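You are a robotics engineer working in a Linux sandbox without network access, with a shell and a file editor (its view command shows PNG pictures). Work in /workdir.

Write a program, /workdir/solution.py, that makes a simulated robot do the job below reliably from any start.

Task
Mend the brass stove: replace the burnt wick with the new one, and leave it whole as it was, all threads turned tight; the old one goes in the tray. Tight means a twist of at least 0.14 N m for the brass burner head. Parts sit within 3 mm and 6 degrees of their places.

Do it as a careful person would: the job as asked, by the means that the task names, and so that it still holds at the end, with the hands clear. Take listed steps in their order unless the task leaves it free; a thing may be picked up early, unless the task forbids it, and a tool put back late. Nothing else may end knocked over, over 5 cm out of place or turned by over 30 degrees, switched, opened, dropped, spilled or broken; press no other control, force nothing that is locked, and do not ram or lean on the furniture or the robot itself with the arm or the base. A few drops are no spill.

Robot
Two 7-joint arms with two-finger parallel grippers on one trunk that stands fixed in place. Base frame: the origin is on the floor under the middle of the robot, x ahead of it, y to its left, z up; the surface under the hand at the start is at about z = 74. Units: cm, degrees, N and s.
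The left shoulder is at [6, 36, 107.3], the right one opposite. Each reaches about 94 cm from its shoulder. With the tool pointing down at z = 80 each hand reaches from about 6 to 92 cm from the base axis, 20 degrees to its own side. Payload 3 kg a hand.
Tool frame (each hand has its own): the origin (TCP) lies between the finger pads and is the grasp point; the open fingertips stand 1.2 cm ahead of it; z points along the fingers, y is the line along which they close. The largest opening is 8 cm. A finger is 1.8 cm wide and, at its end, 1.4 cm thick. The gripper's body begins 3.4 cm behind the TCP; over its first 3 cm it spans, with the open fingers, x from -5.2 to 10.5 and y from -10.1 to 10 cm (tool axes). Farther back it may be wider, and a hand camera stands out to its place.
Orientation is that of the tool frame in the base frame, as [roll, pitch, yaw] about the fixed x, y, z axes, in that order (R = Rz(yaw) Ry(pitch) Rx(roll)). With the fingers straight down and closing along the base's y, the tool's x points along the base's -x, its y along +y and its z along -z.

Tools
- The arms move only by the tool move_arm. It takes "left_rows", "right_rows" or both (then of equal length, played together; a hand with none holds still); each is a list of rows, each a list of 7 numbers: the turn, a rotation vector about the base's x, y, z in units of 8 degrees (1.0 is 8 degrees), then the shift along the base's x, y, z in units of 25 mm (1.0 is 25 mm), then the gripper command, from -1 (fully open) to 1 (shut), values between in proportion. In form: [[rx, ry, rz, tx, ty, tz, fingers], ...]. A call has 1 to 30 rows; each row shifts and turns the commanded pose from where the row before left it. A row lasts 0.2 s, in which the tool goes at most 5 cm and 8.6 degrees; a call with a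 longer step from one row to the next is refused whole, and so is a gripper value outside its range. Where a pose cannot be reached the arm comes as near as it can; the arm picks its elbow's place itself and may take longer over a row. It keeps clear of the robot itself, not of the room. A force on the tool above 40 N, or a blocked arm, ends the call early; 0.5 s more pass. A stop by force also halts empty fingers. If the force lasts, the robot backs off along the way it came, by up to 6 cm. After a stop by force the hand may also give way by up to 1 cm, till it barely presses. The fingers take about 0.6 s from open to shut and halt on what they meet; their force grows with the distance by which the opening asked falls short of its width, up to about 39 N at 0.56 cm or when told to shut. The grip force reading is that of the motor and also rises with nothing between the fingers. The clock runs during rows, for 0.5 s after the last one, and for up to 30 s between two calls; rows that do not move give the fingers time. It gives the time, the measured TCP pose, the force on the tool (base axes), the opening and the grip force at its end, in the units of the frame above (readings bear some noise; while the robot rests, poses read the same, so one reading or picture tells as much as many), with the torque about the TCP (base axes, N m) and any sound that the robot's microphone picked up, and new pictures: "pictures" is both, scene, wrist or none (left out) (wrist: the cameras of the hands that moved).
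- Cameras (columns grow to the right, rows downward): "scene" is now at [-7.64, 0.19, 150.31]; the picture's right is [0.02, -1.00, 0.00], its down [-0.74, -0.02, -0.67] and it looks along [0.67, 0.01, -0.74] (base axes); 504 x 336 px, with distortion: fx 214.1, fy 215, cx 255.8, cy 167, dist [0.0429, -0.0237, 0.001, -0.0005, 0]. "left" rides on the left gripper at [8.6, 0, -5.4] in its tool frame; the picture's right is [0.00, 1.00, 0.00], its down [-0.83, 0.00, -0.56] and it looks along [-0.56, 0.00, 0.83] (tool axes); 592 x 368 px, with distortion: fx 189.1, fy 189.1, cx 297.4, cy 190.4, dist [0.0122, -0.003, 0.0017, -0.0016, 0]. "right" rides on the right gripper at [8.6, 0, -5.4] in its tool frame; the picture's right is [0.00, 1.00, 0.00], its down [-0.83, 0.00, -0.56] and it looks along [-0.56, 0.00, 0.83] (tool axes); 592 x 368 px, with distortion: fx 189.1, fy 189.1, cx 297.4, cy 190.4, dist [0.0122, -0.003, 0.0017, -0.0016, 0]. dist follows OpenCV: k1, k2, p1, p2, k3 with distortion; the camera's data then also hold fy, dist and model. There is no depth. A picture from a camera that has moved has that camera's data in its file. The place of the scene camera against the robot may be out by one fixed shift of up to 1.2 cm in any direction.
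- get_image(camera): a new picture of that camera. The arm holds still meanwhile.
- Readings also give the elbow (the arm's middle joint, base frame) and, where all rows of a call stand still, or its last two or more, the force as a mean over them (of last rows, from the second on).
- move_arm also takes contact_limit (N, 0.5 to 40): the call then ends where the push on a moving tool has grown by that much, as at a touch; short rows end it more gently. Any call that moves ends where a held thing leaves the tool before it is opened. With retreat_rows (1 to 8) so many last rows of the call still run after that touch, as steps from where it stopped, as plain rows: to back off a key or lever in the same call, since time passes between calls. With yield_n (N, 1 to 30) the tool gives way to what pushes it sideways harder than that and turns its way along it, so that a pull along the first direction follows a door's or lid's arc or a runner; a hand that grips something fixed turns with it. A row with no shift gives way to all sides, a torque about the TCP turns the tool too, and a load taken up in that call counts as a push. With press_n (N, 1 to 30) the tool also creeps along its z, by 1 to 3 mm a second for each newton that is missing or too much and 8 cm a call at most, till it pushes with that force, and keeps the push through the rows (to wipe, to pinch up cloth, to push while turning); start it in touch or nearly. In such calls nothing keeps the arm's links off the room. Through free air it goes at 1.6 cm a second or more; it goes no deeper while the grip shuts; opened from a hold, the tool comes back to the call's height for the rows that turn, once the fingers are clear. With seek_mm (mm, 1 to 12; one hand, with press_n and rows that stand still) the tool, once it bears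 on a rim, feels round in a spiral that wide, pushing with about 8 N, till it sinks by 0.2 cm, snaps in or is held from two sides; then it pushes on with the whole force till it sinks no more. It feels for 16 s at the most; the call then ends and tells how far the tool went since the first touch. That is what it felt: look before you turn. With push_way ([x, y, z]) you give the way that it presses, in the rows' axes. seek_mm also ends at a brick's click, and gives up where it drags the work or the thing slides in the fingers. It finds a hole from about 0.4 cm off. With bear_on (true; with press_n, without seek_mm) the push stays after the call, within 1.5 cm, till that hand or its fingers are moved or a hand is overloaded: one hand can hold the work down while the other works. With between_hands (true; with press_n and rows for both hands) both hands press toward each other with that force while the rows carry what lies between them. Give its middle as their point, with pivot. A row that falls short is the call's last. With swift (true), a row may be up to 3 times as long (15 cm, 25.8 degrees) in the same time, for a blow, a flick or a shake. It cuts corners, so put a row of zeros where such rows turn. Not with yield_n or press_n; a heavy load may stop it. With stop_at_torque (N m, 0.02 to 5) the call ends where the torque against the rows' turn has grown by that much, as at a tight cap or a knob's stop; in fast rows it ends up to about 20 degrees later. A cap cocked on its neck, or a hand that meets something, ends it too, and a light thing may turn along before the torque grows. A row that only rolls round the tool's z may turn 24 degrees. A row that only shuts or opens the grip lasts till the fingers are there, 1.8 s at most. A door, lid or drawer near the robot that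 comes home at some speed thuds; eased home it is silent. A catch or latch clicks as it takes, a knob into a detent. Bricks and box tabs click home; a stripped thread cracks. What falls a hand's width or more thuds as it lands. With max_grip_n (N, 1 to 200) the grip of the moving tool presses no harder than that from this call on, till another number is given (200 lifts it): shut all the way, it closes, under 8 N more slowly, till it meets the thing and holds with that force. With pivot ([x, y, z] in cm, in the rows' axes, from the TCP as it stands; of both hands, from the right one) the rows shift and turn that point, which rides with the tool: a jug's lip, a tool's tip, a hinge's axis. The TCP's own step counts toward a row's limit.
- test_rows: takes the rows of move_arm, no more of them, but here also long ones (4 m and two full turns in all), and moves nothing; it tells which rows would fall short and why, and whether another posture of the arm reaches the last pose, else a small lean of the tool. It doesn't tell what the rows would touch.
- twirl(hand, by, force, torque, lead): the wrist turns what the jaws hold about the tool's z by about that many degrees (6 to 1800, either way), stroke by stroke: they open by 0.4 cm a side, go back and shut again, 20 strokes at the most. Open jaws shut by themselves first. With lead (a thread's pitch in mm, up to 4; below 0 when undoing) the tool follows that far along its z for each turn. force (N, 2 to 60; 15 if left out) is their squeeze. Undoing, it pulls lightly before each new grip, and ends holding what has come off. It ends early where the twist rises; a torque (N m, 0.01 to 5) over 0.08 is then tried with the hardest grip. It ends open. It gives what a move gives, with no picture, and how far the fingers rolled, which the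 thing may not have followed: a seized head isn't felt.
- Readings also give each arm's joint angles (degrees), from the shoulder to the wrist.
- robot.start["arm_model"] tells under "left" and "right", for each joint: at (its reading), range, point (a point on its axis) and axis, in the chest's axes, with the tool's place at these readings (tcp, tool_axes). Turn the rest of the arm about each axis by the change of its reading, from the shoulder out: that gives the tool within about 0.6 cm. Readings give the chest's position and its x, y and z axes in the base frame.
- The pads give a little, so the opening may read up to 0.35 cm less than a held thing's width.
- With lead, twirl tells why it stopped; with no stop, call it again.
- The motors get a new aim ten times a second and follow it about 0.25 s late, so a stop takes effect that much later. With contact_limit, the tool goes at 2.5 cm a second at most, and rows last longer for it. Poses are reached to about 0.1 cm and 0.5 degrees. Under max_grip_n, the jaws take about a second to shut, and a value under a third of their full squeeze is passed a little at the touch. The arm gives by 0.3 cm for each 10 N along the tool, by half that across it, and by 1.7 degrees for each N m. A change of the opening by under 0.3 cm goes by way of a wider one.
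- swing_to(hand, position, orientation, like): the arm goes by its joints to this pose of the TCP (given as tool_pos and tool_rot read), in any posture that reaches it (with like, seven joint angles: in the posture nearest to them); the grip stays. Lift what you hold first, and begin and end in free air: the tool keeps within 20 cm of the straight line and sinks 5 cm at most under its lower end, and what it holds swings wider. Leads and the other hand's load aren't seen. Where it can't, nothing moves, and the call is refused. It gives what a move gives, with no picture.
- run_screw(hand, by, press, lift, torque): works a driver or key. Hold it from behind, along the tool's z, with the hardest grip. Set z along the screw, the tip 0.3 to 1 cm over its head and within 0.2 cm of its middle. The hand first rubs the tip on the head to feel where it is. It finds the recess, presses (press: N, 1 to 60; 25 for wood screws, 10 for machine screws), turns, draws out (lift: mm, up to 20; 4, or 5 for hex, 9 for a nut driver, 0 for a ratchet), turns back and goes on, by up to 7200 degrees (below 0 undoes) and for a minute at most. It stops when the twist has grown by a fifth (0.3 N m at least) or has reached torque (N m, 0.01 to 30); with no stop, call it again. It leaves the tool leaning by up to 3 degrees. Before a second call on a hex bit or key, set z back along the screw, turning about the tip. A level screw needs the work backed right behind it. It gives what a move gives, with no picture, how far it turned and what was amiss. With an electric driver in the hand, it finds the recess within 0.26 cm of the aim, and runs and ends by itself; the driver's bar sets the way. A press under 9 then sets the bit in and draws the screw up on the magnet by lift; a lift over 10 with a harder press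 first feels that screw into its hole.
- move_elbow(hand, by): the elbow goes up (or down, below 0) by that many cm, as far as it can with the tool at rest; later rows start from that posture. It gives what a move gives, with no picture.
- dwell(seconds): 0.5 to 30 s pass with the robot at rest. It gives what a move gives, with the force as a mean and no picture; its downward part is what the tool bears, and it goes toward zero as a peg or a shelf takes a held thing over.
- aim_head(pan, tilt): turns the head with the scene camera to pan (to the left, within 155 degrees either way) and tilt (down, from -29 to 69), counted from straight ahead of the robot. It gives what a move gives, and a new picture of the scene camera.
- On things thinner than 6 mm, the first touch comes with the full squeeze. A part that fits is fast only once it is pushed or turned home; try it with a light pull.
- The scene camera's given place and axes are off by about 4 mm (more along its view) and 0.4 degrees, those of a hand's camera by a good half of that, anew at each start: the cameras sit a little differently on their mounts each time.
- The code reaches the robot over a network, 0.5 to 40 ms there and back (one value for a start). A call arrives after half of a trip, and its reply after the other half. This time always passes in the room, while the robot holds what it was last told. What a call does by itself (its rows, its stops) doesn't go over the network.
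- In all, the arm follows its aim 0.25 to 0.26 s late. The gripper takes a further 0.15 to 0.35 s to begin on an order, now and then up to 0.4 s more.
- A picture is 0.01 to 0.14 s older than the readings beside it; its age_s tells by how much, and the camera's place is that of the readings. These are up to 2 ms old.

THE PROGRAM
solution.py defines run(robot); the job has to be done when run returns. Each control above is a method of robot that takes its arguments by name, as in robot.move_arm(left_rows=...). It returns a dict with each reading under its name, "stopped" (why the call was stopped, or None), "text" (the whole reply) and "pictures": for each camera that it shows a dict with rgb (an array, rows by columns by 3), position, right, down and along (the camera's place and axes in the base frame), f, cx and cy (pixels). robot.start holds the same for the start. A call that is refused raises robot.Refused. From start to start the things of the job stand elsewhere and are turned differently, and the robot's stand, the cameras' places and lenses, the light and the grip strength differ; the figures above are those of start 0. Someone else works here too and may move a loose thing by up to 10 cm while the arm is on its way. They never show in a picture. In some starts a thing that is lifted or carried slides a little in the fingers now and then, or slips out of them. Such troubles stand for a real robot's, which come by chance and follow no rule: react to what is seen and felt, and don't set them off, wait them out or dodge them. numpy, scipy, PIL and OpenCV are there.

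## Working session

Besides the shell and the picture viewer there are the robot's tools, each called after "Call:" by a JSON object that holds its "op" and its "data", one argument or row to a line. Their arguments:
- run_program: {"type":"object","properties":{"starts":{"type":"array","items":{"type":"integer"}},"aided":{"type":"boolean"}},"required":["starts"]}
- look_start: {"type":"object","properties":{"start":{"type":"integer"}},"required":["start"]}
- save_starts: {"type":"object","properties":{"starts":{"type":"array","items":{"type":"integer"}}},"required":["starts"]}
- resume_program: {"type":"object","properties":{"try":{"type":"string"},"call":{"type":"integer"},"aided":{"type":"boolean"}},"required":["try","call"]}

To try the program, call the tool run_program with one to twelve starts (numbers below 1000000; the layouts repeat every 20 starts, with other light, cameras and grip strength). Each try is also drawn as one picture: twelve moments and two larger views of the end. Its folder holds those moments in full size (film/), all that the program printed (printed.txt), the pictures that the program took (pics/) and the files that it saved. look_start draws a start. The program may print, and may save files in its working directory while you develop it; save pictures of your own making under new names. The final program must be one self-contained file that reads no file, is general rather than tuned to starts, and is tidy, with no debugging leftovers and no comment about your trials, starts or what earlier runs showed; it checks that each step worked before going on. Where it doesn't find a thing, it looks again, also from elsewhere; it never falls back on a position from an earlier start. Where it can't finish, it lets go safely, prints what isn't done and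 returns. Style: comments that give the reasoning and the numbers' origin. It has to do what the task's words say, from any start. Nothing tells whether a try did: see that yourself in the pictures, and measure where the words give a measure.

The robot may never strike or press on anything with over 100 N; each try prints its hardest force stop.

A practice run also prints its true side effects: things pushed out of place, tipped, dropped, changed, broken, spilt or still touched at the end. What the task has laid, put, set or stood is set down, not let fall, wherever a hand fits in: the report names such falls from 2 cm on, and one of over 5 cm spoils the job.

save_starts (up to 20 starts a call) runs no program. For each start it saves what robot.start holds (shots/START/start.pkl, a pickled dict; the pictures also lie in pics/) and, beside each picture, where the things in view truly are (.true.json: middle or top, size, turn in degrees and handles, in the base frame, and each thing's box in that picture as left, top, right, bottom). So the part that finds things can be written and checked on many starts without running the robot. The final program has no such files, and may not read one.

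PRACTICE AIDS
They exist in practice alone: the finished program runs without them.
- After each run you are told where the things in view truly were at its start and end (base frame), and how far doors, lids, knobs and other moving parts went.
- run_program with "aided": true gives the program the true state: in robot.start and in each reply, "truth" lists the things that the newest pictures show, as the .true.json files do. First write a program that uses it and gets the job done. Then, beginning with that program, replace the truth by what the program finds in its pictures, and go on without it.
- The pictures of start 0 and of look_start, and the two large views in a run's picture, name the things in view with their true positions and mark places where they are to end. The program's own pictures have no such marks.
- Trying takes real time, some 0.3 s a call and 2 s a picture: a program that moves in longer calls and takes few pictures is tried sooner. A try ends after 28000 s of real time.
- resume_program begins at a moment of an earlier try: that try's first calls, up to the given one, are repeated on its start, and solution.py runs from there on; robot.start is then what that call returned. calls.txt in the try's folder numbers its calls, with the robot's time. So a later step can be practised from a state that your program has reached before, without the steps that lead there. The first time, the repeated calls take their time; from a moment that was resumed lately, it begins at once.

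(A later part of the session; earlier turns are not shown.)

```bash
cd /workdir && cat src/a_geometry.py src/b_shapes.py
```

```text
"""Replaces the burnt wick of the brass stove.

The stove is taken apart from the top (pot rest, outer cap, inner cap, burner head, wick) and
built up again in the reverse order. Each thing is found by its colour and then measured by
laying its outline on the edges in the hand camera's pictures. Units: cm, degrees, N, N m.
"""
import collections
import functools
import itertools

import cv2
import numpy as np
from scipy.spatial.transform import Rotation

X, Y, Z = np.eye(3)


# ---------------------------------------------------------------- geometry

def frame(at=(0, 0, 0), turn=(0, 0, 0)):
    """A 4x4 pose from a place and a rotation vector in degrees."""
    pose = np.eye(4)
    pose[:3, :3] = cv2.Rodrigues(np.radians(np.array(turn, float)))[0]
    pose[:3, 3] = at
    return pose


def turn_of(pose):
    return Rotation.from_matrix(pose[:3, :3]).as_rotvec(degrees=True)


def inverse(pose):
    back = np.eye(4)
    back[:3, :3] = pose[:3, :3].T
    back[:3, 3] = -pose[:3, 3] @ pose[:3, :3]
    return back


def carry(pose, points):
    return np.asarray(points, float) @ pose[:3, :3].T + pose[:3, 3]


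def about(point, turn):
    return frame(point, turn) @ frame(-np.asarray(point))


def unit(vectors):
    return vectors / (np.linalg.norm(vectors, axis=-1, keepdims=True) + 1e-12)


def apart(a, b):
    """Distance in plan."""
    return np.linalg.norm(np.asarray(a)[..., :2] - np.asarray(b)[..., :2], axis=-1)


def wrap(angle, period=360):
    return (angle + period / 2) % period - period / 2


def heading(vector):
    return np.degrees(np.arctan2(vector[1], vector[0]))


def level(angle):
    return np.array([np.cos(np.radians(angle)), np.sin(np.radians(angle)), 0])


def tilt_of(pose):
    return np.degrees(np.arccos(np.clip(pose[2, 2], -1, 1)))


def steps(length, pitch):
    """Evenly spaced fractions along an edge of that length."""
    count = max(1, round(length / pitch))
    return (np.arange(count) + 0.5) / count


def grid(pitch, x=0, y=0, z=0):
    """All shifts within +-x, +-y and +-z, as one list with z running fastest."""
    axes = [pitch * np.arange(-round(reach / pitch), round(reach / pitch) + 1) for reach in (x, y, z)]
    return np.stack(np.meshgrid(*axes, indexing="ij"), -1).reshape(-1, 3)


class Solid:
    """A piece of a shape. Its edges are rows of (point, tangent, normals of the two faces)."""

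    def place(self, pose, edges):
        self.back = inverse(pose)
        self.edges = np.array(edges, float) @ pose[:3, :3].T
        self.edges[:, 0] += pose[:3, 3]


class Turned(Solid):
    """A solid of revolution; its (radius, height) outline runs counter-clockwise."""
    FACETS = 48
    CELL = 0.02

    def __init__(self, outline, pose=np.eye(4), pitch=0.2):
        outline = np.array(outline, float)
        runs = np.roll(outline, -1, 0) - outline
        normals = unit(runs[:, ::-1] * [1, -1])

        def spin(rz, angle):
            return np.stack(np.broadcast_arrays(rz[0] * np.cos(angle), rz[0] * np.sin(angle), rz[1]), -1)

        edges = []
        around = 2 * np.pi * np.arange(self.FACETS) / self.FACETS
        half = np.pi / self.FACETS
        for corner, run, normal, before in zip(outline, runs, normals, np.roll(normals, 1, 0)):
            if corner[0] > 0:
                a = 2 * np.pi * steps(2 * np.pi * corner[0], pitch)
                edges.append([spin(corner, a), spin((1, 0), a + np.pi / 2), spin(before, a), spin(normal, a)])
            if abs(normal[0]) > 0.1 and corner[0] + run[0] / 2 > 0:
                edges += [[spin(corner + share * run, around), spin(unit(run), around),
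                           spin(normal, around - half), spin(normal, around + half)]
                          for share in steps(np.linalg.norm(run), pitch)]
        self.place(pose, np.concatenate([np.stack(edge, 1) for edge in edges]))

        self.low = np.array([0, outline[:, 1].min() - 1])
        self.high = outline.max(0) + 1
        inside = np.zeros(np.int32((self.high - self.low) / self.CELL + 2)[::-1], np.uint8)
        cv2.fillPoly(inside, [np.int32(np.round((outline - self.low) / self.CELL))], 1)
        self.table = self.CELL * (cv2.distanceTransform(1 - inside, cv2.DIST_L2, 5)
                                  - cv2.distanceTransform(inside, cv2.DIST_L2, 5))

    def distance(self, points):
        local = carry(self.back, points)
        r, z = np.hypot(local[..., 0], local[..., 1]), local[..., 2]
        near_r, near_z = np.minimum(r, self.high[0]), np.clip(z, self.low[1], self.high[1])
        cell = self.table[np.int32((near_z - self.low[1]) / self.CELL + 0.5), np.int32(near_r / self.CELL + 0.5)]
        return cell + np.hypot(r - near_r, z - near_z)


class Block(Solid):
    def __init__(self, low, high, pose=np.eye(4), pitch=0.4):
        self.middle, self.half = np.add(high, low) / 2, np.subtract(high, low) / 2
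        edges = []
        for along, a, b in ((X, Y, Z), (Y, Z, X), (Z, X, Y)):
            for a_, b_ in itertools.product((a, -a), (b, -b)):
                edges += [[self.middle + self.half * (a_ + b_ + (2 * share - 1) * along), along, a_, b_]
                          for share in steps(2 * self.half @ along, pitch)]
        self.place(pose, edges)

    def distance(self, points):
        out = np.abs(carry(self.back, points) - self.middle) - self.half
        return np.linalg.norm(np.maximum(out, 0), axis=-1) + np.minimum(out.max(-1), 0)


class Shape:
    def __init__(self, *solids):
        self.solids = solids
        self.edges = np.concatenate([solid.edges for solid in solids])
        self.sharp = np.sum(self.edges[:, 2] * self.edges[:, 3], 1) < 0.3
        self.exposed = np.concatenate([
            np.all([other.distance(solid.edges[:, 0]) > 0.03 for other in solids if other is not solid]
                   + [np.ones(len(solid.edges), bool)], 0) for solid in solids])
        points = self.edges[:, 0]
        self.cloud = points[np.unique(np.round(points / 0.4), axis=0, return_index=True)[1]]
        self.middle = (points.min(0) + points.max(0)) / 2
        self.radius = np.linalg.norm(points - self.middle, axis=1).max()

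    def distance(self, points):
        return np.min([solid.distance(points) for solid in self.solids], 0)


class Body:
    def __init__(self, shape, pose, colours=()):
        self.shape, self.pose, self.colours = shape, pose, colours
        self.lost = pose is None  # it has to be looked for; the pose is then only where it was last

    @property
    def middle(self):
        return carry(self.pose, self.shape.middle)

    @property
    def cloud(self):
        return carry(self.pose, self.shape.cloud)

    @property
    def foot(self):
        return carry(self.pose, self.shape.edges[:, 0])[:, 2].min()

    def distance(self, points):
        """Signed distance to the surface; far points get that to the bounding sphere, which is less."""
        rough = np.linalg.norm(points - self.middle, axis=-1) - self.shape.radius
        near = rough < 4.5
        if near.any():
            rough[near] = self.shape.distance(carry(inverse(self.pose), points[near]))
        return rough


# ---------------------------------------------------------------- the things
# Sizes were measured by fitting these outlines to close pictures. The stove and all its parts
# share one frame: the origin lies under the middle of the tank, x points away from the pump.
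# So a part is in its place when its pose equals the tank's.

def rod(radius, low, high, pose=np.eye(4), pitch=0.2):
    return Turned([(0, low), (radius, low), (radius, high), (0, high)], pose, pitch)


def cap(shoulder, wall):
    """Both caps stand on the floor of the burner head, 11.2 above the tank's foot."""
    radius, top = np.max(shoulder, 0)
    return Shape(Turned([(radius - wall, 11.2), (radius, 11.2), *shoulder,
                         (0, top), (0, top - wall), (radius - wall, top - wall)]))


THIRDS = [frame(turn=(0, 0, angle)) for angle in (0, 120, 240)]
DOME = [(6.23 * np.cos(a) ** 0.613, 1.78 + 3.87 * np.sin(a) ** 0.613) for a in np.radians(np.arange(0, 81, 10))]
STEM = Turned([(0, 6.6), (2.1, 6.6), (2.15, 7.09), (2.0, 7.09), (1.95, 6.8),  # the dish round its foot
               (0.6, 6.8), (0.6, 9.11), (0.38, 9.11), (0.38, 9.76), (0, 9.76)])
PUMP = Turned([(0, 5.5), (0.65, 5.5), (0.65, 7.19), (0.2, 7.19), (0.2, 8), (0.67, 8), (0.67, 8.69), (0, 8.69)],
              frame((0, 0, 3.05), (0, -90, 0)))
SOCKETS = [Turned([(0, 1.92), (0.56, 1.92), (0.56, 4.16), (0.42, 4.16), (0.42, 2.4), (0, 2.4)],
                  third @ frame((6.62, 0, 0))) for third in THIRDS]
TANK = Shape(Turned([(0, 0), (5.93, 0), (5.93, 0.4), (6.23, 0.5), *DOME, (0, 5.65)], pitch=0.4),
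             rod(0.74, 5.4, 5.7, frame(4.29 * level(-60))), STEM, PUMP, *SOCKETS)
REST = Shape(Turned([(6.06, 15.33), (6.98, 15.33), (6.98, 15.5), (6.06, 15.5)], pitch=0.4),
             rod(1.085, 15.28, 16.3, pitch=0.4),
             *[Block((0, -0.245, 15.26), (6.97, 0.245, 16.37), third) for third in THIRDS],
             *[rod(0.283, 2.4, 15.33, third @ frame((6.59, 0, 0)), 0.4) for third in THIRDS])
BURNER = Shape(STEM)
WICK = Shape(Turned([(0.86, 6.8), (1.73, 6.8), (1.9, 6.97), (1.9, 7.83), (1.73, 8), (0.86, 8),
                     (0.71, 7.85), (0.71, 6.95)]))
HEAD = Shape(Turned([(0.45, 9.2), (0.97, 9.2), (0.97, 10.4), (2.19, 10.4), (2.19, 11.61), (2.13, 11.67),
                     (2.02, 11.67), (2.02, 11.14), (0.81, 11.34), (0.81, 12.69), (0.69, 12.81), (0, 12.81),
                     (0, 10), (0.45, 10)]))
INNER_CAP = cap([(1.11, 13.35)], 0.17)
OUTER_CAP = cap([(1.855, 13.94), (1.705, 14.09)], 0.12)

THREAD = 0.4  # how much higher the head stands before its thread takes

TABLE = 74.0  # as described; measured anew from the stove's height
# The board's origin is the middle of its top; it carries one low peg. The tray's lies on the table.
BOARD_HEIGHT = 1.2
BOARD = Shape(Block((-11, -17, -BOARD_HEIGHT), (11, 17, 0)), rod(0.6, 0, 0.8, frame((-4.9, -12.1, 0))))
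TRAY_FLOOR = 0.4
TRAY = Shape(Block((-4.5, -5.5, 0), (4.5, 5.5, TRAY_FLOOR)),
             *[Block(low, (4.5, 5.5, 2.6), frame(turn=(0, 0, angle)))
               for low in ((4.1, -5.5, 0), (-4.5, 5.1, 0)) for angle in (0, 180)])

# Colours as ranges of ln(R/G), ln(G/B) and ln(G), each less that of the table's mat in the same
# camera, which takes out the light and the colour cast. The ranges hold what the things showed.
COLOURS = {
    "mat": ((-0.04, 0.04), (-0.04, 0.04), (-1.0, 0.45)),
    "wood": ((0.18, 0.42), (0.1, 0.45), (-0.8, 0.8)),
    "red": ((0.95, 3.0), (-0.25, 0.27), (-2.5, 0.3)),
    "brass": ((0.27, 0.8), (0.52, 1.6), (-2.0, 0.8)),
    "rust": ((0.45, 1.3), (0.25, 0.75), (-3.3, 0.3)),
    "steel": ((0.02, 0.14), (-0.16, -0.045), (-1.3, 0.7)),
    "white": ((0.06, 0.2), (-0.045, 0.1), (-0.5, 1.5)),
    "char": ((0.19, 0.45), (0.03, 0.235), (-2.6, -0.6)),
}


class Part(Body):
    """A loose part and the way to handle it.

    hold: where the TCP goes in the plain grip from above; waist: the height of the middle of what
    the pads meet; width, gap: the jaws' opening on it and round it; rests: the tilts it lies still
    at; entry: how far above its place it first meets the stove.
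    """

    def __init__(self, name, shape, colours, hold, waist, width, gap, squeeze, rests, entry):
        super().__init__(shape, None, colours)
        self.name, self.rests, self.entry = name, rests, entry
        self.hold, self.waist = np.array(hold, float), waist * Z
        self.width, self.gap, self.squeeze = width, gap, squeeze
        self.seated, self.failed_grips = True, []

    def lose(self):
        self.lost, self.seated = True, False


def make_parts():
    # The holds keep the fingertips (1.2 past the TCP) just above the rim that each part stands in.
    # Wicks get a soft grip, caps a middling one; the head and the thin spoke need all there is.
    wick = dict(shape=WICK, hold=8.5 * Z, waist=7.4, width=3.75, gap=5.4, squeeze=15, rests=(0, 90), entry=3)
    return (Part("pot rest", REST, ("char",), (2.15, 0, 15.8), 15.8, 0.48, 2.2, 200, (0,), 1.8),
            Part("outer cap", OUTER_CAP, ("rust", "char"), 13.15 * Z, 12.65, 3.7, 5.4, 25, (0, 90, 180), 2.2),
            Part("inner cap", INNER_CAP, ("steel",), 13.1 * Z, 12.3, 2.2, 3.8, 25, (0, 90, 180), 1.65),
            Part("burner head", HEAD, ("brass", "rust"), 11.3 * Z, 11.05, 4.33, 6.2, 200, (0, 46, 90, 143), 0.6),
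            Part("burnt wick", colours=("char",), **wick), Part("new wick", colours=("white",), **wick))


@functools.lru_cache(None)
def joined(*shapes):
    return Shape(*[solid for shape in shapes for solid in shape.solids])


@functools.lru_cache(None)
def gripper(opening, whole):
    """The fingers, with the whole span of the housing or only the palm that its camera looks past."""
    half = opening / 2
    solids = [Block((-5.2, -10.1, -20), (10.5, 10.1, -3.4), pitch=1) if whole
              else Block((-3, -10.1, -6), (1.8, 10.1, -3.4), pitch=1)]
    for side in (frame(), frame(turn=(0, 0, 180))):
        solids += [Block((-0.9, half, -0.7), (0.9, half + 1.4, 1.2), side),
                   Block((-1, -1.9, -3.6), (1, 0, 0), side @ frame((0, half + 1.6, 0), (32, 0, 0)))]
    return Shape(*solids)
```

```bash
cd /workdir && cat src/c_vision.py
```

```text
# ---------------------------------------------------------------- pictures

# A hand camera in its tool frame, as the robot's description gives it, and how far off that may be.
CAMERA = frame((8.6, 0, -5.4), (0, -34.19, 0)) @ frame(turn=(0, 0, 90))
MOUNT_PLAY = [0.3, 0.3, 0.3, 0.4, 0.4, 0.4]


def sample(image, pixels):
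    """The image's values at any array of pixels."""
    flat = np.float32(pixels).reshape(-1, 2)
    padded = np.resize(flat, (len(flat) // 1000 + 1, 1000, 2)) if len(flat) else np.zeros((1, 1, 2), "f")
    values = cv2.remap(image, padded, None, cv2.INTER_LINEAR).reshape(-1, *image.shape[2:])
    return values[:len(flat)].reshape(pixels.shape[:-1] + image.shape[2:])


class View:
    """One picture of a hand's camera. Its place comes from the tool's, which is read more exactly."""

    def __init__(self, picture, hand):
        self.hand, self.tool = hand, hand.pose
        self.fingers = Body(gripper(round(hand.opening, 1), False), self.tool)
        self.focal = np.array([picture["f"], picture["fy"]])
        self.centre = np.array([picture["cx"], picture["cy"]])
        self.lens = np.array(picture["dist"], float)
        self.rgb = cv2.GaussianBlur(np.float32(picture["rgb"]), (0, 0), 0.6)
        self.size = np.array(self.rgb.shape[1::-1])
        self.edge_maps = {}

    def tint(self):
        red, green, blue = np.log(self.rgb + 4).transpose(2, 0, 1)
        return np.dstack([red - green, green - blue, green])

    @property
    def pose(self):
        return self.tool @ CAMERA @ self.hand.mount

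    @property
    def eye(self):
        return self.pose[:3, 3]

    def project(self, points):
        local = carry(inverse(self.pose), points)
        depth = np.maximum(local[..., 2], 1e-3)
        x, y = np.clip(local[..., 0] / depth, -2.5, 2.5), np.clip(local[..., 1] / depth, -2.5, 2.5)
        k1, k2, p1, p2, k3 = self.lens
        r = x * x + y * y
        gain = 1 + r * (k1 + r * (k2 + r * k3))
        bent = np.stack([x * gain + 2 * p1 * x * y + p2 * (r + 2 * x * x),
                         y * gain + 2 * p2 * x * y + p1 * (r + 2 * y * y)], -1)
        return np.where((r < 4)[..., None], bent * self.focal + self.centre, -999.0)

    def hidden(self, points, bodies):
        """Marches from each point to the camera, by steps as long as the clear distance."""
        way = self.eye - points
        length = np.linalg.norm(way, axis=1)
        way /= length[:, None]
        hit = np.zeros(len(points), bool)
        for body in bodies:
            gone = np.full(len(points), 0.05)
            for _ in range(40):
                live = np.flatnonzero(~hit & (gone < length))
                if not len(live):
                    break
                clear = body.distance(points[live] + way[live] * gone[live, None])
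                hit[live] = clear < 0.01 * gone[live]
                gone[live] += np.maximum(clear, 0.04 + 0.025 * gone[live])
        return hit

    def coloured(self, colours):
        bounds = np.array([COLOURS[colour] for colour in colours]) + self.hand.mat_tint[:, None]
        return np.float32(np.any([cv2.inRange(self.tint, *bound.T) for bound in bounds], 0))

    def edges(self, colours, blur):
        """Per pixel: the direction of any edge, and the way out of the given colours at their border.

        The first is a doubled angle, so that contrast of either sign counts. It saturates at a
        step of about a twentieth of the brightness, well above the grain.
        """
        def slopes(image):
            return [cv2.Sobel(image, -1, *order, scale=1 / 8) for order in ((1, 0), (0, 1))]

        if (colours, blur) not in self.edge_maps:
            gx, gy = slopes(self.rgb)
            xx, yy, xy = (gx * gx).sum(2), (gy * gy).sum(2), (gx * gy).sum(2)
            total = xx + yy + 3 * (1.5 + 0.02 * self.rgb.mean(2)) ** 2
            outside = -2 * self.coloured(colours) if colours else 0 * total
            maps = np.dstack([(xx - yy) / total, 2 * xy / total, *slopes(outside)])
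            self.edge_maps[colours, blur] = cv2.GaussianBlur(maps, (0, 0), blur)
        return self.edge_maps[colours, blur]

    def covered(self, bodies):
        """The pixels that these bodies fill, each solid taken as convex, and two more all round."""
        mask = np.zeros(self.size[::-1], np.float32)
        for body in bodies:
            for solid in body.shape.solids:
                pixels = self.project(carry(body.pose, solid.edges[:, 0]))
                pixels = pixels[pixels[:, 0] > -999]
                if len(pixels):
                    cv2.fillConvexPoly(mask, cv2.convexHull(np.int32(np.round(pixels))), 1)
        return cv2.dilate(mask, np.ones((5, 5)))

    def open(self):
        """The pixels clear of the picture's border and of the gripper, whose palm fills the lowest tenth."""
        mask = np.zeros(self.size[::-1], np.float32)
        mask[4:int(0.9 * self.size[1]), 4:-4] = 1
        return mask * (1 - self.covered([self.fingers]))


def votes(views, points, colours, known=(), blur=0.0):
    """For each point: in how many views it has one of the colours, and how many show it at all.

    `blur` (cm) takes the share of the colour round the point instead.
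    """
    hits, seen = np.zeros((2, len(points)))
    for view in views:
        free = view.open * (1 - view.covered(known))
        both = np.dstack([free * view.coloured(colours), free])
        if blur:
            spread = blur * view.focal[0] / np.linalg.norm(points.mean(0) - view.eye)
            both = cv2.GaussianBlur(both, (0, 0), spread)
        values = sample(both, view.project(points))
        hits += values[:, 0]
        seen += values[:, 1]
    return hits, seen


def peaks(points, scores, least, count, spacing):
    """The best-scoring points, no two nearer than `spacing`."""
    scores, found = scores.copy(), []
    while len(found) < count and scores.max() > least:
        found.append(points[scores.argmax()])
        scores[apart(points, found[-1]) < spacing] = 0
    return found


# ---------------------------------------------------------------- fitting shapes to pictures

class Outline:
    """The contours and sharp edges of a body that one view can see."""

    def __init__(self, view, body, others=()):
        self.view = view
        edges = body.shape.edges
        sight = carry(inverse(body.pose), view.eye) - edges[:, 0]
        a, b = (np.sum(edges[:, face] * sight, 1) > 0 for face in (2, 3))
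        index = np.flatnonzero(((a != b) | (a & body.shape.sharp)) & body.shape.exposed)
        index = index[sample(view.open, view.project(carry(body.pose, edges[index, 0]))) > 0.9]
        lifted = carry(body.pose, edges[index, 0] + 0.04 * unit(edges[index, 2] + edges[index, 3]))
        index = index[~view.hidden(lifted, [body, *others])]
        self.points, self.tangents, self.contour = edges[index, 0], edges[index, 1], (a != b)[index]
        # Tangents run so that the picture's normals point away from the body.
        outward = np.sum(np.cross(sight[index], self.tangents) * (edges[index, 2] + edges[index, 3]), 1)
        self.tangents = self.tangents * np.where(outward > 0, 1, -1)[:, None]

    def pixels(self, pose):
        return self.view.project(carry(pose, self.points))

    def normals(self, pose):
        along = self.view.project(carry(pose, self.points + 0.01 * self.tangents)) - self.pixels(pose)
        return unit(along[:, ::-1] * [1, -1])

    def agreement(self, pose, shifts, colours, blur):
        """For each shift of the body, the summed match between its edges and the picture's."""
        nx, ny = self.normals(pose).T
        wanted = np.c_[nx * nx - ny * ny, 2 * nx * ny, nx * self.contour, ny * self.contour]
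        pixels = self.view.project(carry(pose, self.points) + shifts[:, None])
        return np.sum(sample(self.view.edges(colours, blur), pixels) * wanted, (1, 2))

    def measure(self, pose, spread):
        """Finds the likeliest picture edge across each point: (place, normal, weight)."""
        pixels, normals = self.pixels(pose), self.normals(pose)
        across = np.arange(-2.5 * spread - 1.5, 2.5 * spread + 1.6, 0.5)
        lines = pixels[:, None] + across[:, None] * normals[:, None]
        sideways = (normals[:, ::-1] * [1, -1])[:, None]
        colours = sum(sample(self.view.rgb, lines + k * sideways) for k in (-1, 0, 1)) / 3
        slope = np.linalg.norm(colours[:, 2:] - colours[:, :-2], axis=2)
        left, peak, right = slope[:, :-2], slope[:, 1:-1], slope[:, 2:]
        offset = across[2:-2] + 0.25 * (right - left) / np.maximum(2 * peak - left - right, 1e-6)
        strength = peak ** 2 / (peak ** 2 + (4 + 0.08 * colours[:, 2:-2].mean(2)) ** 2)
        weight = np.where((peak >= left) & (peak > right), strength * np.exp(-0.5 * (offset / spread) ** 2), 0)
        best = np.arange(len(pixels)), weight.argmax(1)
        found = pixels + normals * np.where(weight[best] > 0, offset[best], 0)[:, None]
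        return found, normals, weight[best] * np.where(self.contour, 1, 0.4)


def solve(misses, priors, values):
    """One Gauss-Newton step on weighted misses (pixels), each value tied loosely to zero."""
    now = misses(values)
    slopes = np.stack([(misses(values + 0.01 * step) - now) / 0.01 for step in np.eye(len(values))], 1)
    tie = 1 / np.square(priors)
    return values - np.linalg.solve(slopes.T @ slopes + np.diag(tie), slopes.T @ now + tie * values)


def fit(body, views, freedom, others=(), axes=np.eye(4), with_mount=False):
    """Moves the body until its outline lies on the pictures' edges; returns the share that does.

    `freedom` tells how far it may shift (cm) and turn (degrees) along the given axes.
    `with_mount` also fits how the camera sits on the hand.
    """
    freedom = np.r_[freedom, MOUNT_PLAY if with_mount else np.zeros(6)]
    free = np.flatnonzero(freedom)
    pivot = axes.copy()
    pivot[:3, 3] = body.middle
    hand = views[0].hand
    start, mount = inverse(pivot) @ body.pose, hand.mount

    def apply(values):
        change = np.zeros(12)
        change[free] = values
        body.pose = pivot @ frame(change[:3], change[3:6]) @ start
        hand.mount = mount @ frame(change[6:9], change[9:])

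    def misses(values):
        apply(values)
        return np.concatenate([np.sqrt(weight) * np.sum((outline.pixels(body.pose) - found) * normals, 1)
                               for outline, (found, normals, weight) in zip(outlines, measured)])

    values = np.zeros(len(free))
    for round_, spread in enumerate((3, 3, 2, 2, 1.4, 1, 1, 0.8)):  # pixels searched, coarse to fine
        if round_ in (0, 5):
            outlines = [o for o in (Outline(view, body, others) for view in views) if len(o.points)]
        if not outlines:
            return 0.0
        measured = [outline.measure(body.pose, spread) for outline in outlines]
        values = solve(misses, freedom[free], values)
        apply(values)
    weights = np.concatenate([weight[o.contour] for o, (_, _, weight) in zip(outlines, measured)])
    return weights.sum() / max(len(weights), 20)


def sweep(body, views, shifts=np.zeros((1, 3)), others=(), blur=1.0):
    """Moves the body by the shift that matches the pictures best; returns the mean match there."""
    outlines = [Outline(view, body, others) for view in views]
    match = sum(outline.agreement(body.pose, shifts, body.colours, blur) for outline in outlines)
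    body.pose = frame(shifts[match.argmax()]) @ body.pose
    return match.max() / max(20, sum(len(outline.points) for outline in outlines))


def best_fit(body, poses, views, shifts, freedom, others=(), blur=1.0, axes=np.eye(4)):
    """Sweeps the body from each pose, fits the four most promising and keeps the best.

    Returns its match plus the share of its outline on edges: about 1 or more for the real thing.
    """
    trials = [Body(body.shape, pose, body.colours) for pose in poses]
    matches = [sweep(trial, views, shifts, others, blur) for trial in trials]
    trials = [trials[index] for index in np.argsort(matches)[::-1][:4]]
    scores = [fit(trial, views, freedom, others, axes) + sweep(trial, views, others=others) for trial in trials]
    body.pose = trials[np.argmax(scores)].pose
    return max(scores)
```

```bash
cd /workdir && cat src/d_hand.py src/e_bench.py
```

```text
# ---------------------------------------------------------------- the hands

class Mishap(Exception):
    """A step went wrong in a way that looking again and retrying may mend."""


class Stuck(Exception):
    """The job cannot go on."""


DOWN = frame(turn=(0, 180, 0))
YAWS = (-80, 185)  # what the wrist's last joint gives over the table without the arm swinging round
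LEANS = (-48, 26)  # past these the housing would meet the table before the fingertips do


def stance(at, yaw=0.0, lean=0.0):
    """A tool pose as six numbers: place, yaw, and the tilt from straight down about the yawed x, y.

    At yaw 0 the camera is on the robot's side; a positive lean lowers that side.
    """
    return np.array([*at, wrap(yaw - 50) + 50, 0, -lean], float)


def pose_of(stance_):
    return frame(stance_[:3], stance_[3] * Z) @ frame(turn=(*stance_[4:], 0)) @ DOWN


def stance_of(pose):
    _, _, z, w = Rotation.from_matrix((pose @ DOWN)[:3, :3]).as_quat()
    result = stance(pose[:3, 3], np.degrees(2 * np.arctan2(z, w)))
    result[4:] = turn_of(frame(turn=-result[3] * Z) @ pose @ DOWN)[:2]
    return result


def above(stance_, height):
    return stance_ + [0, 0, height, 0, 0, 0]


class Hand:
    def __init__(self, robot, side, sign):
        self.robot, self.side, self.reply = robot, side, robot.start
        self.shoulder = np.array([6, 36 * sign, 107.3])
        self.home = stance((42, 46 * sign, 112))
        self.aim, self.gap = stance_of(self.pose), 8.0
        self.mount, self.mat_tint, self.calibrated = np.eye(4), None, False
        self.load = self.grasp = self.width = None  # the part held, its pose in the tool frame, the opening on it

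    def reading(self, name):
        return np.array(self.reply[f"{self.side}_{name}"], float)

    @property
    def pose(self):
        pose = frame(self.reading("tool_pos"))
        pose[:3, :3] = Rotation.from_euler("xyz", self.reading("tool_rot"), degrees=True).as_matrix()
        return pose

    @property
    def opening(self):
        return float(self.reading("opening"))

    def sync(self):
        """Counts the next move from where the tool is, so that it makes up for the joints' friction."""
        self.aim = stance_of(self.pose)

    def bringing(self, pose):
        """The stance that puts the held part in that pose."""
        return stance_of(pose @ inverse(self.grasp))

    def rows(self, path, pace, spin):
        stances = [self.aim]
        for goal in path:
            change = goal - stances[-1]
            count = int(max(np.linalg.norm(change[:3]) / pace, np.abs(change[3:]).sum() / spin) - 1e-6) + 1
            stances += list(np.linspace(stances[-1], goal, count + 1)[1:])
        return [[*map(float, np.r_[turn_of(pose_of(b) @ inverse(pose_of(a))) / 8, (b - a)[:3] / 2.5]),
                 float(np.clip(1 - self.gap / 4, -1, 1))] for a, b in zip(stances, stances[1:])]

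    def reaches(self, goal):
        if not YAWS[0] <= goal[3] <= YAWS[1] or apart(goal, self.shoulder) > 90:
            return False
        return "every row is in reach" in self.robot.test_rows(**{f"{self.side}_rows": self.rows([goal], 30, 45)})["text"]

    def move(self, path=(), gap=None, pace=3.0, spin=8.0, look=False, **limits):
        """Runs through the stances, `pace` cm and `spin` degrees a row; False if a limit ended it."""
        self.gap = self.gap if gap is None else gap
        path = list(path) or [self.aim]
        rows = self.rows(path + path[-1:] * look, pace, spin)  # a still row lets the picture settle
        while rows:
            part, rows = rows[:30], rows[30:]
            self.reply = self.robot.move_arm(**{f"{self.side}_rows": part}, **limits,
                                             pictures="wrist" if look and not rows else "none")
            stop = self.reply["stopped"] or ("out of reach" if "out of reach" in self.reply["text"] else "")
            if stop:
                break
        self.aim = stance_of(self.pose) if stop else path[-1].copy()
        if self.load:
            self.load.pose = self.pose @ self.grasp
            if "left the tool" in stop or self.opening < 0.6 * self.width:
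                self.load.lose()
                self.load = None
                raise Mishap("it slipped out of the fingers")
        if stop and "asked" not in stop and not ("force" in stop and "contact_limit" in limits):
            raise Mishap(stop)
        return not stop

    def view(self):
        """The picture that came with the last move."""
        view = View(self.reply["pictures"][self.side], self)
        if self.mat_tint is None:
            # The first picture is taken from high up, where the mat fills most of the table.
            pixels = view.project(grid(1, 18, 45) + [64, -8, TABLE])
            self.mat_tint = np.median(sample(view.tint, pixels[sample(view.open, pixels) > 0.9]), 0)
        return view

    def look(self):
        self.move(look=True)
        return self.view()

    def close_on(self, part, width):
        """Shuts the fingers and works out how the part now lies between them."""
        self.move(gap=0, max_grip_n=part.squeeze)
        self.move()
        if abs(self.opening - width) > min(0.45, 0.6 * width):
            opening = self.opening
            self.move(gap=min(8, max(width, opening) + 1.7))
            raise Mishap(f"the fingers closed to {opening:.1f} cm where {width:.1f} was expected")
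        self.load, self.width, self.grasp = part, self.opening, squared(part, self.pose)

    def let_go(self):
        self.load = None
        self.move(gap=min(8, self.opening + 1.7))
        self.sync()


def squared(part, tool):
    """The part's pose in the tool frame once the pads have centred it and turned it square to them.

    Its spin is counted so that its y lies along the tool's: all parts but the pot rest are round,
    and that is held by a spoke along its x.
    """
    local = inverse(tool) @ part.pose
    axis = local[:3, 2]
    if abs(axis[1]) > 0.7:  # held by its ends
        turn, centre = frame(turn=(-90 * np.sign(axis[1]), 0, 0)), part.shape.middle
    else:
        turn, centre = frame(turn=(0, np.degrees(np.arctan2(axis[0], axis[2])), 0)), part.waist
    return frame(carry(local, centre) * [1, 0, 1]) @ turn @ frame(-centre)


# ---------------------------------------------------------------- the bench

MARGIN = 2.0  # kept all round on the way; covers the arm's rounding of corners and a part's sliding
CELL = 0.5  # of the table's map


def disc(diameter):
    return cv2.getStructuringElement(cv2.MORPH_ELLIPSE, (round(diameter / CELL) | 1,) * 2)


def landing(part, grasp):
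    """The lean that sets a part so held down as near to upright as it will lie: (cost, lean).

    A part let go within 20 degrees of a tilt that it rests at rocks over to that tilt.
    """
    leans = np.arange(LEANS[0], LEANS[1] + 1)
    x, _, z = grasp[:3, 2]
    tilts = np.degrees(np.arccos(np.clip(-x * np.sin(np.radians(leans)) - z * np.cos(np.radians(leans)), -1, 1)))
    off = np.abs(tilts[:, None] - part.rests)
    costs = (np.where(off < 20, part.rests, 200) + off).min(1) + 0.01 * np.abs(leans)
    return costs.min(), leans[costs.argmin()]


class Bench:
    """What is known of the table and its things, and the planning of moves among them."""

    def __init__(self):
        self.mat = TABLE
        self.parts = make_parts()
        self.rest, self.outer, self.inner, self.head, self.burnt, self.fresh = self.parts
        self.fresh.lose()
        self.tight = True
        self.tank = Body(TANK, None, ("brass", "rust"))
        self.board = Body(BOARD, None, ("wood",))
        self.tray = Body(TRAY, None, ("red",))
        self.cells = self.room = self.table = None
        self.clutter = np.zeros((0, 3))

    @property
    def axis(self):
        return self.tank.pose[:3, 3]

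    def put_stove(self, pose):
        for body in (self.tank, *[part for part in self.parts if part.seated]):
            body.pose, body.lost = pose, False

    def bodies(self, *but):
        return [body for body in (self.tank, self.tray, *self.parts) if body.pose is not None and body not in but]

    def around(self, place, *but):
        """The bodies near enough to hide something at that place."""
        return [body for body in self.bodies(*but) if apart(body.middle, place) < body.shape.radius + 12]

    def lookalikes(self, part):
        return [body for body in self.bodies(part) if set(body.colours) & set(part.colours)]

    def ground(self, points):
        """The height of the table, the board or the tray's floor under these points."""
        heights = np.full(len(points), self.mat)
        for body, top in ((self.board, BOARD_HEIGHT), (self.tray, TRAY_FLOOR)):
            heights[body.distance(points * [1, 1, 0] + (self.mat + top / 2) * Z) < 0] = self.mat + top
        return heights

    def in_tray(self, part):
        return abs(self.ground(part.middle[None])[0] - self.mat - TRAY_FLOOR) < 0.01

    def off_stove(self, part):
        return apart(part.middle, self.axis) > 7.5 and not part.seated

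    def in_place(self, part):
        """Whether it sits where it belongs, with a margin on the task's 3 mm and 6 degrees."""
        miss = part.middle - carry(self.tank.pose, part.shape.middle)
        if part is self.head and not self.tight:
            miss[2] -= np.clip(miss[2], 0, THREAD)
        return np.linalg.norm(miss) < 0.25 and tilt_of(part.pose) < 5

    # ------------------------------------------------------------ the map

    def chart(self, views):
        """Maps the board, the bare mat and the clutter behind the stove."""
        cells = grid(CELL, 40, 70) + [self.axis[0] + 10, self.axis[1] - 10, self.mat]
        self.cells = cells.reshape(161, 281, 3)
        self.find_box(self.board, views, self.mat + BOARD_HEIGHT, self.mat + BOARD_HEIGHT)
        # Where any one view sees the mat, nothing stands on it.
        bare = np.uint8(votes(views, cells, ("mat",))[0] > 0.5).reshape(161, 281)
        bare = cv2.morphologyEx(cv2.morphologyEx(bare, cv2.MORPH_CLOSE, disc(1)), cv2.MORPH_OPEN, disc(2))
        self.room = CELL * cv2.distanceTransform(np.pad(bare, 1), cv2.DIST_L2, 5)[1:-1, 1:-1]
        # Anything broad behind the board, or not seen, is taken to be as tall as the leaflet there.
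        behind = (cells[:, 0] > self.board.cloud[:, 0].max() + 1).reshape(bare.shape)
        clutter = cv2.morphologyEx((1 - bare) * behind, cv2.MORPH_OPEN, disc(5))
        rim = self.cells[clutter > cv2.erode(clutter, disc(1))][::2]
        self.clutter = (rim[:, None] + np.arange(1, 28, 2)[:, None] * Z).reshape(-1, 3)
        table = cv2.fillConvexPoly(0 * bare, cv2.convexHull(cv2.findNonZero(bare)), 1)
        self.table = cv2.erode(table * (1 - clutter), disc(2)) > 0

    def find_tray(self, views):
        self.find_box(self.tray, views, self.mat + 2.2, self.mat)

    def find_box(self, body, views, rim, height):
        """Places the board or the tray on the largest patch of its colour at its rim's height."""
        cells = self.cells.reshape(-1, 3) + (rim - self.mat) * Z
        hits, seen = votes(views, cells, body.colours, [self.tank])
        under_stove = (apart(cells, self.axis) < 9) & (body is self.board)
        mask = np.uint8((hits > np.maximum(0.5, 0.45 * seen)) | under_stove).reshape(self.cells.shape[:2])
        count, labels, stats, _ = cv2.connectedComponentsWithStats(cv2.morphologyEx(mask, cv2.MORPH_OPEN, disc(2)))
        if count > 1:
            patch = self.cells[labels == 1 + stats[1:, cv2.CC_STAT_AREA].argmax()]
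            middle, sides, angle = cv2.minAreaRect(np.float32(patch[:, :2]))
            if np.allclose(sorted(sides), np.ptp(body.shape.cloud, axis=0)[:2], rtol=0.25):
                body.pose = frame((*middle, height), wrap(angle + 90 * (sides[0] > sides[1]), 180) * Z)
                fit(body, views, [0.5, 0.5, 0, 0, 0, 3], [self.tank])
                body.lost = False
                return
        raise Mishap(f"no {body.colours[0]} thing of the right size is in view")

    def hiding_places(self):
        """Where a loose part's middle can be: just over the table, the board or the tank."""
        flat = self.cells[self.table]
        flat[:, 2] = self.ground(flat) + 1.1
        high = grid(CELL, 7, 7, 5) + self.axis + 9.5 * Z
        gap = self.tank.distance(high)
        return np.r_[flat[self.tank.distance(flat) > 0.5], high[(gap > 0.4) & ((gap < 1.5) | (apart(high, self.axis) < 2))]]

    # ------------------------------------------------------------ keeping clear

    def obstacles(self, *but):
        return np.concatenate([self.clutter, *[body.cloud for body in self.bodies(*but)]])

    def clearances(self, hand, stance_, opening, obstacles, loaded=True):
        """How far the gripper and its load are from the surfaces, and from the things on them."""
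        tool = pose_of(stance_)
        moving = [Body(gripper(round(opening, 1), True), tool)]
        if hand.load and loaded:
            moving.append(Body(hand.load.shape, tool @ hand.grasp))
        points = np.concatenate([body.cloud for body in moving])
        surface = points[:, 2].min() - self.mat
        if self.board.pose is not None:
            surface = min(surface, self.board.distance(points).min())
        return surface, min(body.distance(obstacles).min(initial=99) for body in moving)

    def lifted(self, hand, stance_, opening, obstacles):
        """The stance raised until it is clear, and high enough to pass over a stray small part."""
        stance_ = stance_.copy()
        while stance_[2] < self.mat + 45:
            surface, things = self.clearances(hand, stance_, opening, obstacles)
            lack = MARGIN - min(surface - 2, things)
            if lack <= 0:
                break
            stance_[2] += max(lack, 0.4)
        return stance_

    def route(self, hand, goals, opening):
        """Straight up, across in plan no higher than needed (so a slip falls little), straight down."""
        line = [hand.aim]
        for goal in goals:
            count = int(max(apart(goal, line[-1]) / 2.8, np.abs(goal - line[-1])[3:].sum() / 8)) + 1
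            line += list(np.linspace(line[-1], goal, count + 1)[1:])
        obstacles = self.obstacles(hand.load)
        line = np.array([self.lifted(hand, stance_, opening, obstacles) for stance_ in line])
        heights = np.max([line[:, 2], np.r_[line[1:, 2], 0], np.r_[0, line[:-1, 2]]], 0)
        line[:, 2] = np.minimum(np.maximum.accumulate(heights), np.maximum.accumulate(heights[::-1])[::-1])
        return [*line, goals[-1]]

    def can_lower(self, hand, goal, opening, obstacles, margin):
        """Whether the open gripper can come straight down to that stance, and the arm reaches it."""
        for height in (0, 1, 2.5, 4.5, 7, 10, 14):
            surface, things = self.clearances(hand, above(goal, height), opening, obstacles, loaded=False)
            if surface < 0.1 or things < margin:
                return False
        return hand.reaches(goal)

    def can_seat(self, hand, goal):
        """Whether the part, as it lies in the fingers, can be put on the stove with the tool there."""
        fingers = Body(gripper(round(hand.opening, 1), True), pose_of(goal))
        upright = np.abs(goal[4:]).max() < (5 if hand.load is self.head else 20)  # the head has to be turned
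        return upright and fingers.distance(self.obstacles(hand.load)).min() > -0.15 and hand.reaches(goal)

    def doorway(self, stance_):
        """The pot rest need not clear the burner: along one leg's heading, the others pass beside it."""
        way = wrap(heading(self.tank.pose[:3, 0]) + 90, 120) - 90
        return stance_ + [*12 * level(way), 0, 0, 0]

    # ------------------------------------------------------------ grips and places

    def grips(self, part):
        """Ways to take the part, as (cost, stance, width). The fingers always close level.

        A lean at the grip and the opposite one at setting down turn a fallen part by up to 74 degrees.
        """
        axis, tilt = part.pose[:3, 2], tilt_of(part.pose)
        if part is self.rest:
            yaws = heading(part.pose[:3, 0]) + np.array([0, 120, 240])
        elif 12 < tilt < 168:
            yaws = heading(axis) + np.array([0, 180])
        else:
            yaws = np.arange(0, 360, 15)
        ways = []
        for yaw in yaws:
            square = np.degrees(np.arctan2(-axis @ level(yaw), axis[2]))  # the lean along the part's axis
            if LEANS[0] <= square <= LEANS[1]:
                hold = carry(part.pose, part.hold[2] * Z) + part.hold[0] * level(yaw)
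                ways.append((0, stance(hold, yaw, square), part.width))
            if part is not self.rest:
                ways += [(15 + 3 * up + 0.05 * abs(lean), stance(carry(part.pose, part.waist) + up * Z, yaw, lean), part.width)
                         for lean in (0, 13, LEANS[1], -15, -30, LEANS[0]) for up in (0, 0.25, 0.5, 0.75, 1)]
        if part in (self.outer, self.inner) and abs(tilt - 90) < 12:  # by the ends, to get it out of a corner
            ways += [(40 + 3 * up + 0.05 * abs(lean), stance(part.middle + up * Z, yaw + 90, lean), np.ptp(part.shape.cloud[:, 2]))
                     for yaw in yaws for lean in (0, LEANS[1], -30) for up in (0, 0.3, 0.6)]
        return [(cost + landing(part, squared(part, pose_of(goal)))[0] + 0.02 * abs(goal[3]), goal, width)
                for cost, goal, width in ways]

    def choose_grip(self, hand, part):
        """The best grip that is clear and in reach, as (stance, width, gap); one that failed comes last."""
        ways = sorted(self.grips(part), key=lambda way: way[0] + 100 * sum(
            np.all(np.abs(way[1] - failed) < [1, 1, 1, 20, 10, 10]) for failed in part.failed_grips))
        if part.seated:  # the plain grip is made to fit there
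            return next(((goal, width, part.gap) for _, goal, width in ways if hand.reaches(goal)), None)
        obstacles = self.obstacles(part)
        for margin, play in ((0.6, 1.7), (0.1, 1.0)):
            for _, goal, width in ways:
                if self.can_lower(hand, goal, width + play, obstacles, margin):
                    return goal, width, width + play
        return None

    def resting(self, hand, spot, yaw):
        """The stance that lets the held part down on that spot."""
        goal = stance((0, 0, 0), yaw, landing(hand.load, hand.grasp)[1])
        part = Body(hand.load.shape, pose_of(goal) @ hand.grasp)
        fingers = Body(gripper(round(hand.opening, 1), True), pose_of(goal))
        goal[:3] = spot - [*part.middle[:2], min(part.foot, fingers.foot - 0.15)]
        return goal

    def choose_spot(self, hand, near):
        """A place on the bare mat for the held part, as close to `near` as leaves room to work."""
        part = hand.load
        cost, lean = landing(part, hand.grasp)
        half = np.ptp(part.shape.cloud[:, 0]) / 2
        spots = self.cells[::4, ::4][self.room[::4, ::4] > half + 2.5]
        spots = spots[apart(spots, hand.shoulder) < 76]
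        obstacles = self.obstacles(part)
        # One that is not yet upright must be taken again with the hand leaning, which needs more room.
        room = half + (5 if cost < 20 else 12)
        for spot in spots[np.argsort(apart(spots, near))]:
            if apart(obstacles, spot).min() > room:
                for yaw in (0, 90, 45, -45, 135) if lean else (np.clip(hand.aim[3], -45, 135), 0, 90):
                    if self.can_lower(hand, self.resting(hand, spot, yaw), hand.opening + 1.7, obstacles, 1):
                        return spot, yaw
        raise Stuck(f"there is no room to set the {part.name} down")
```

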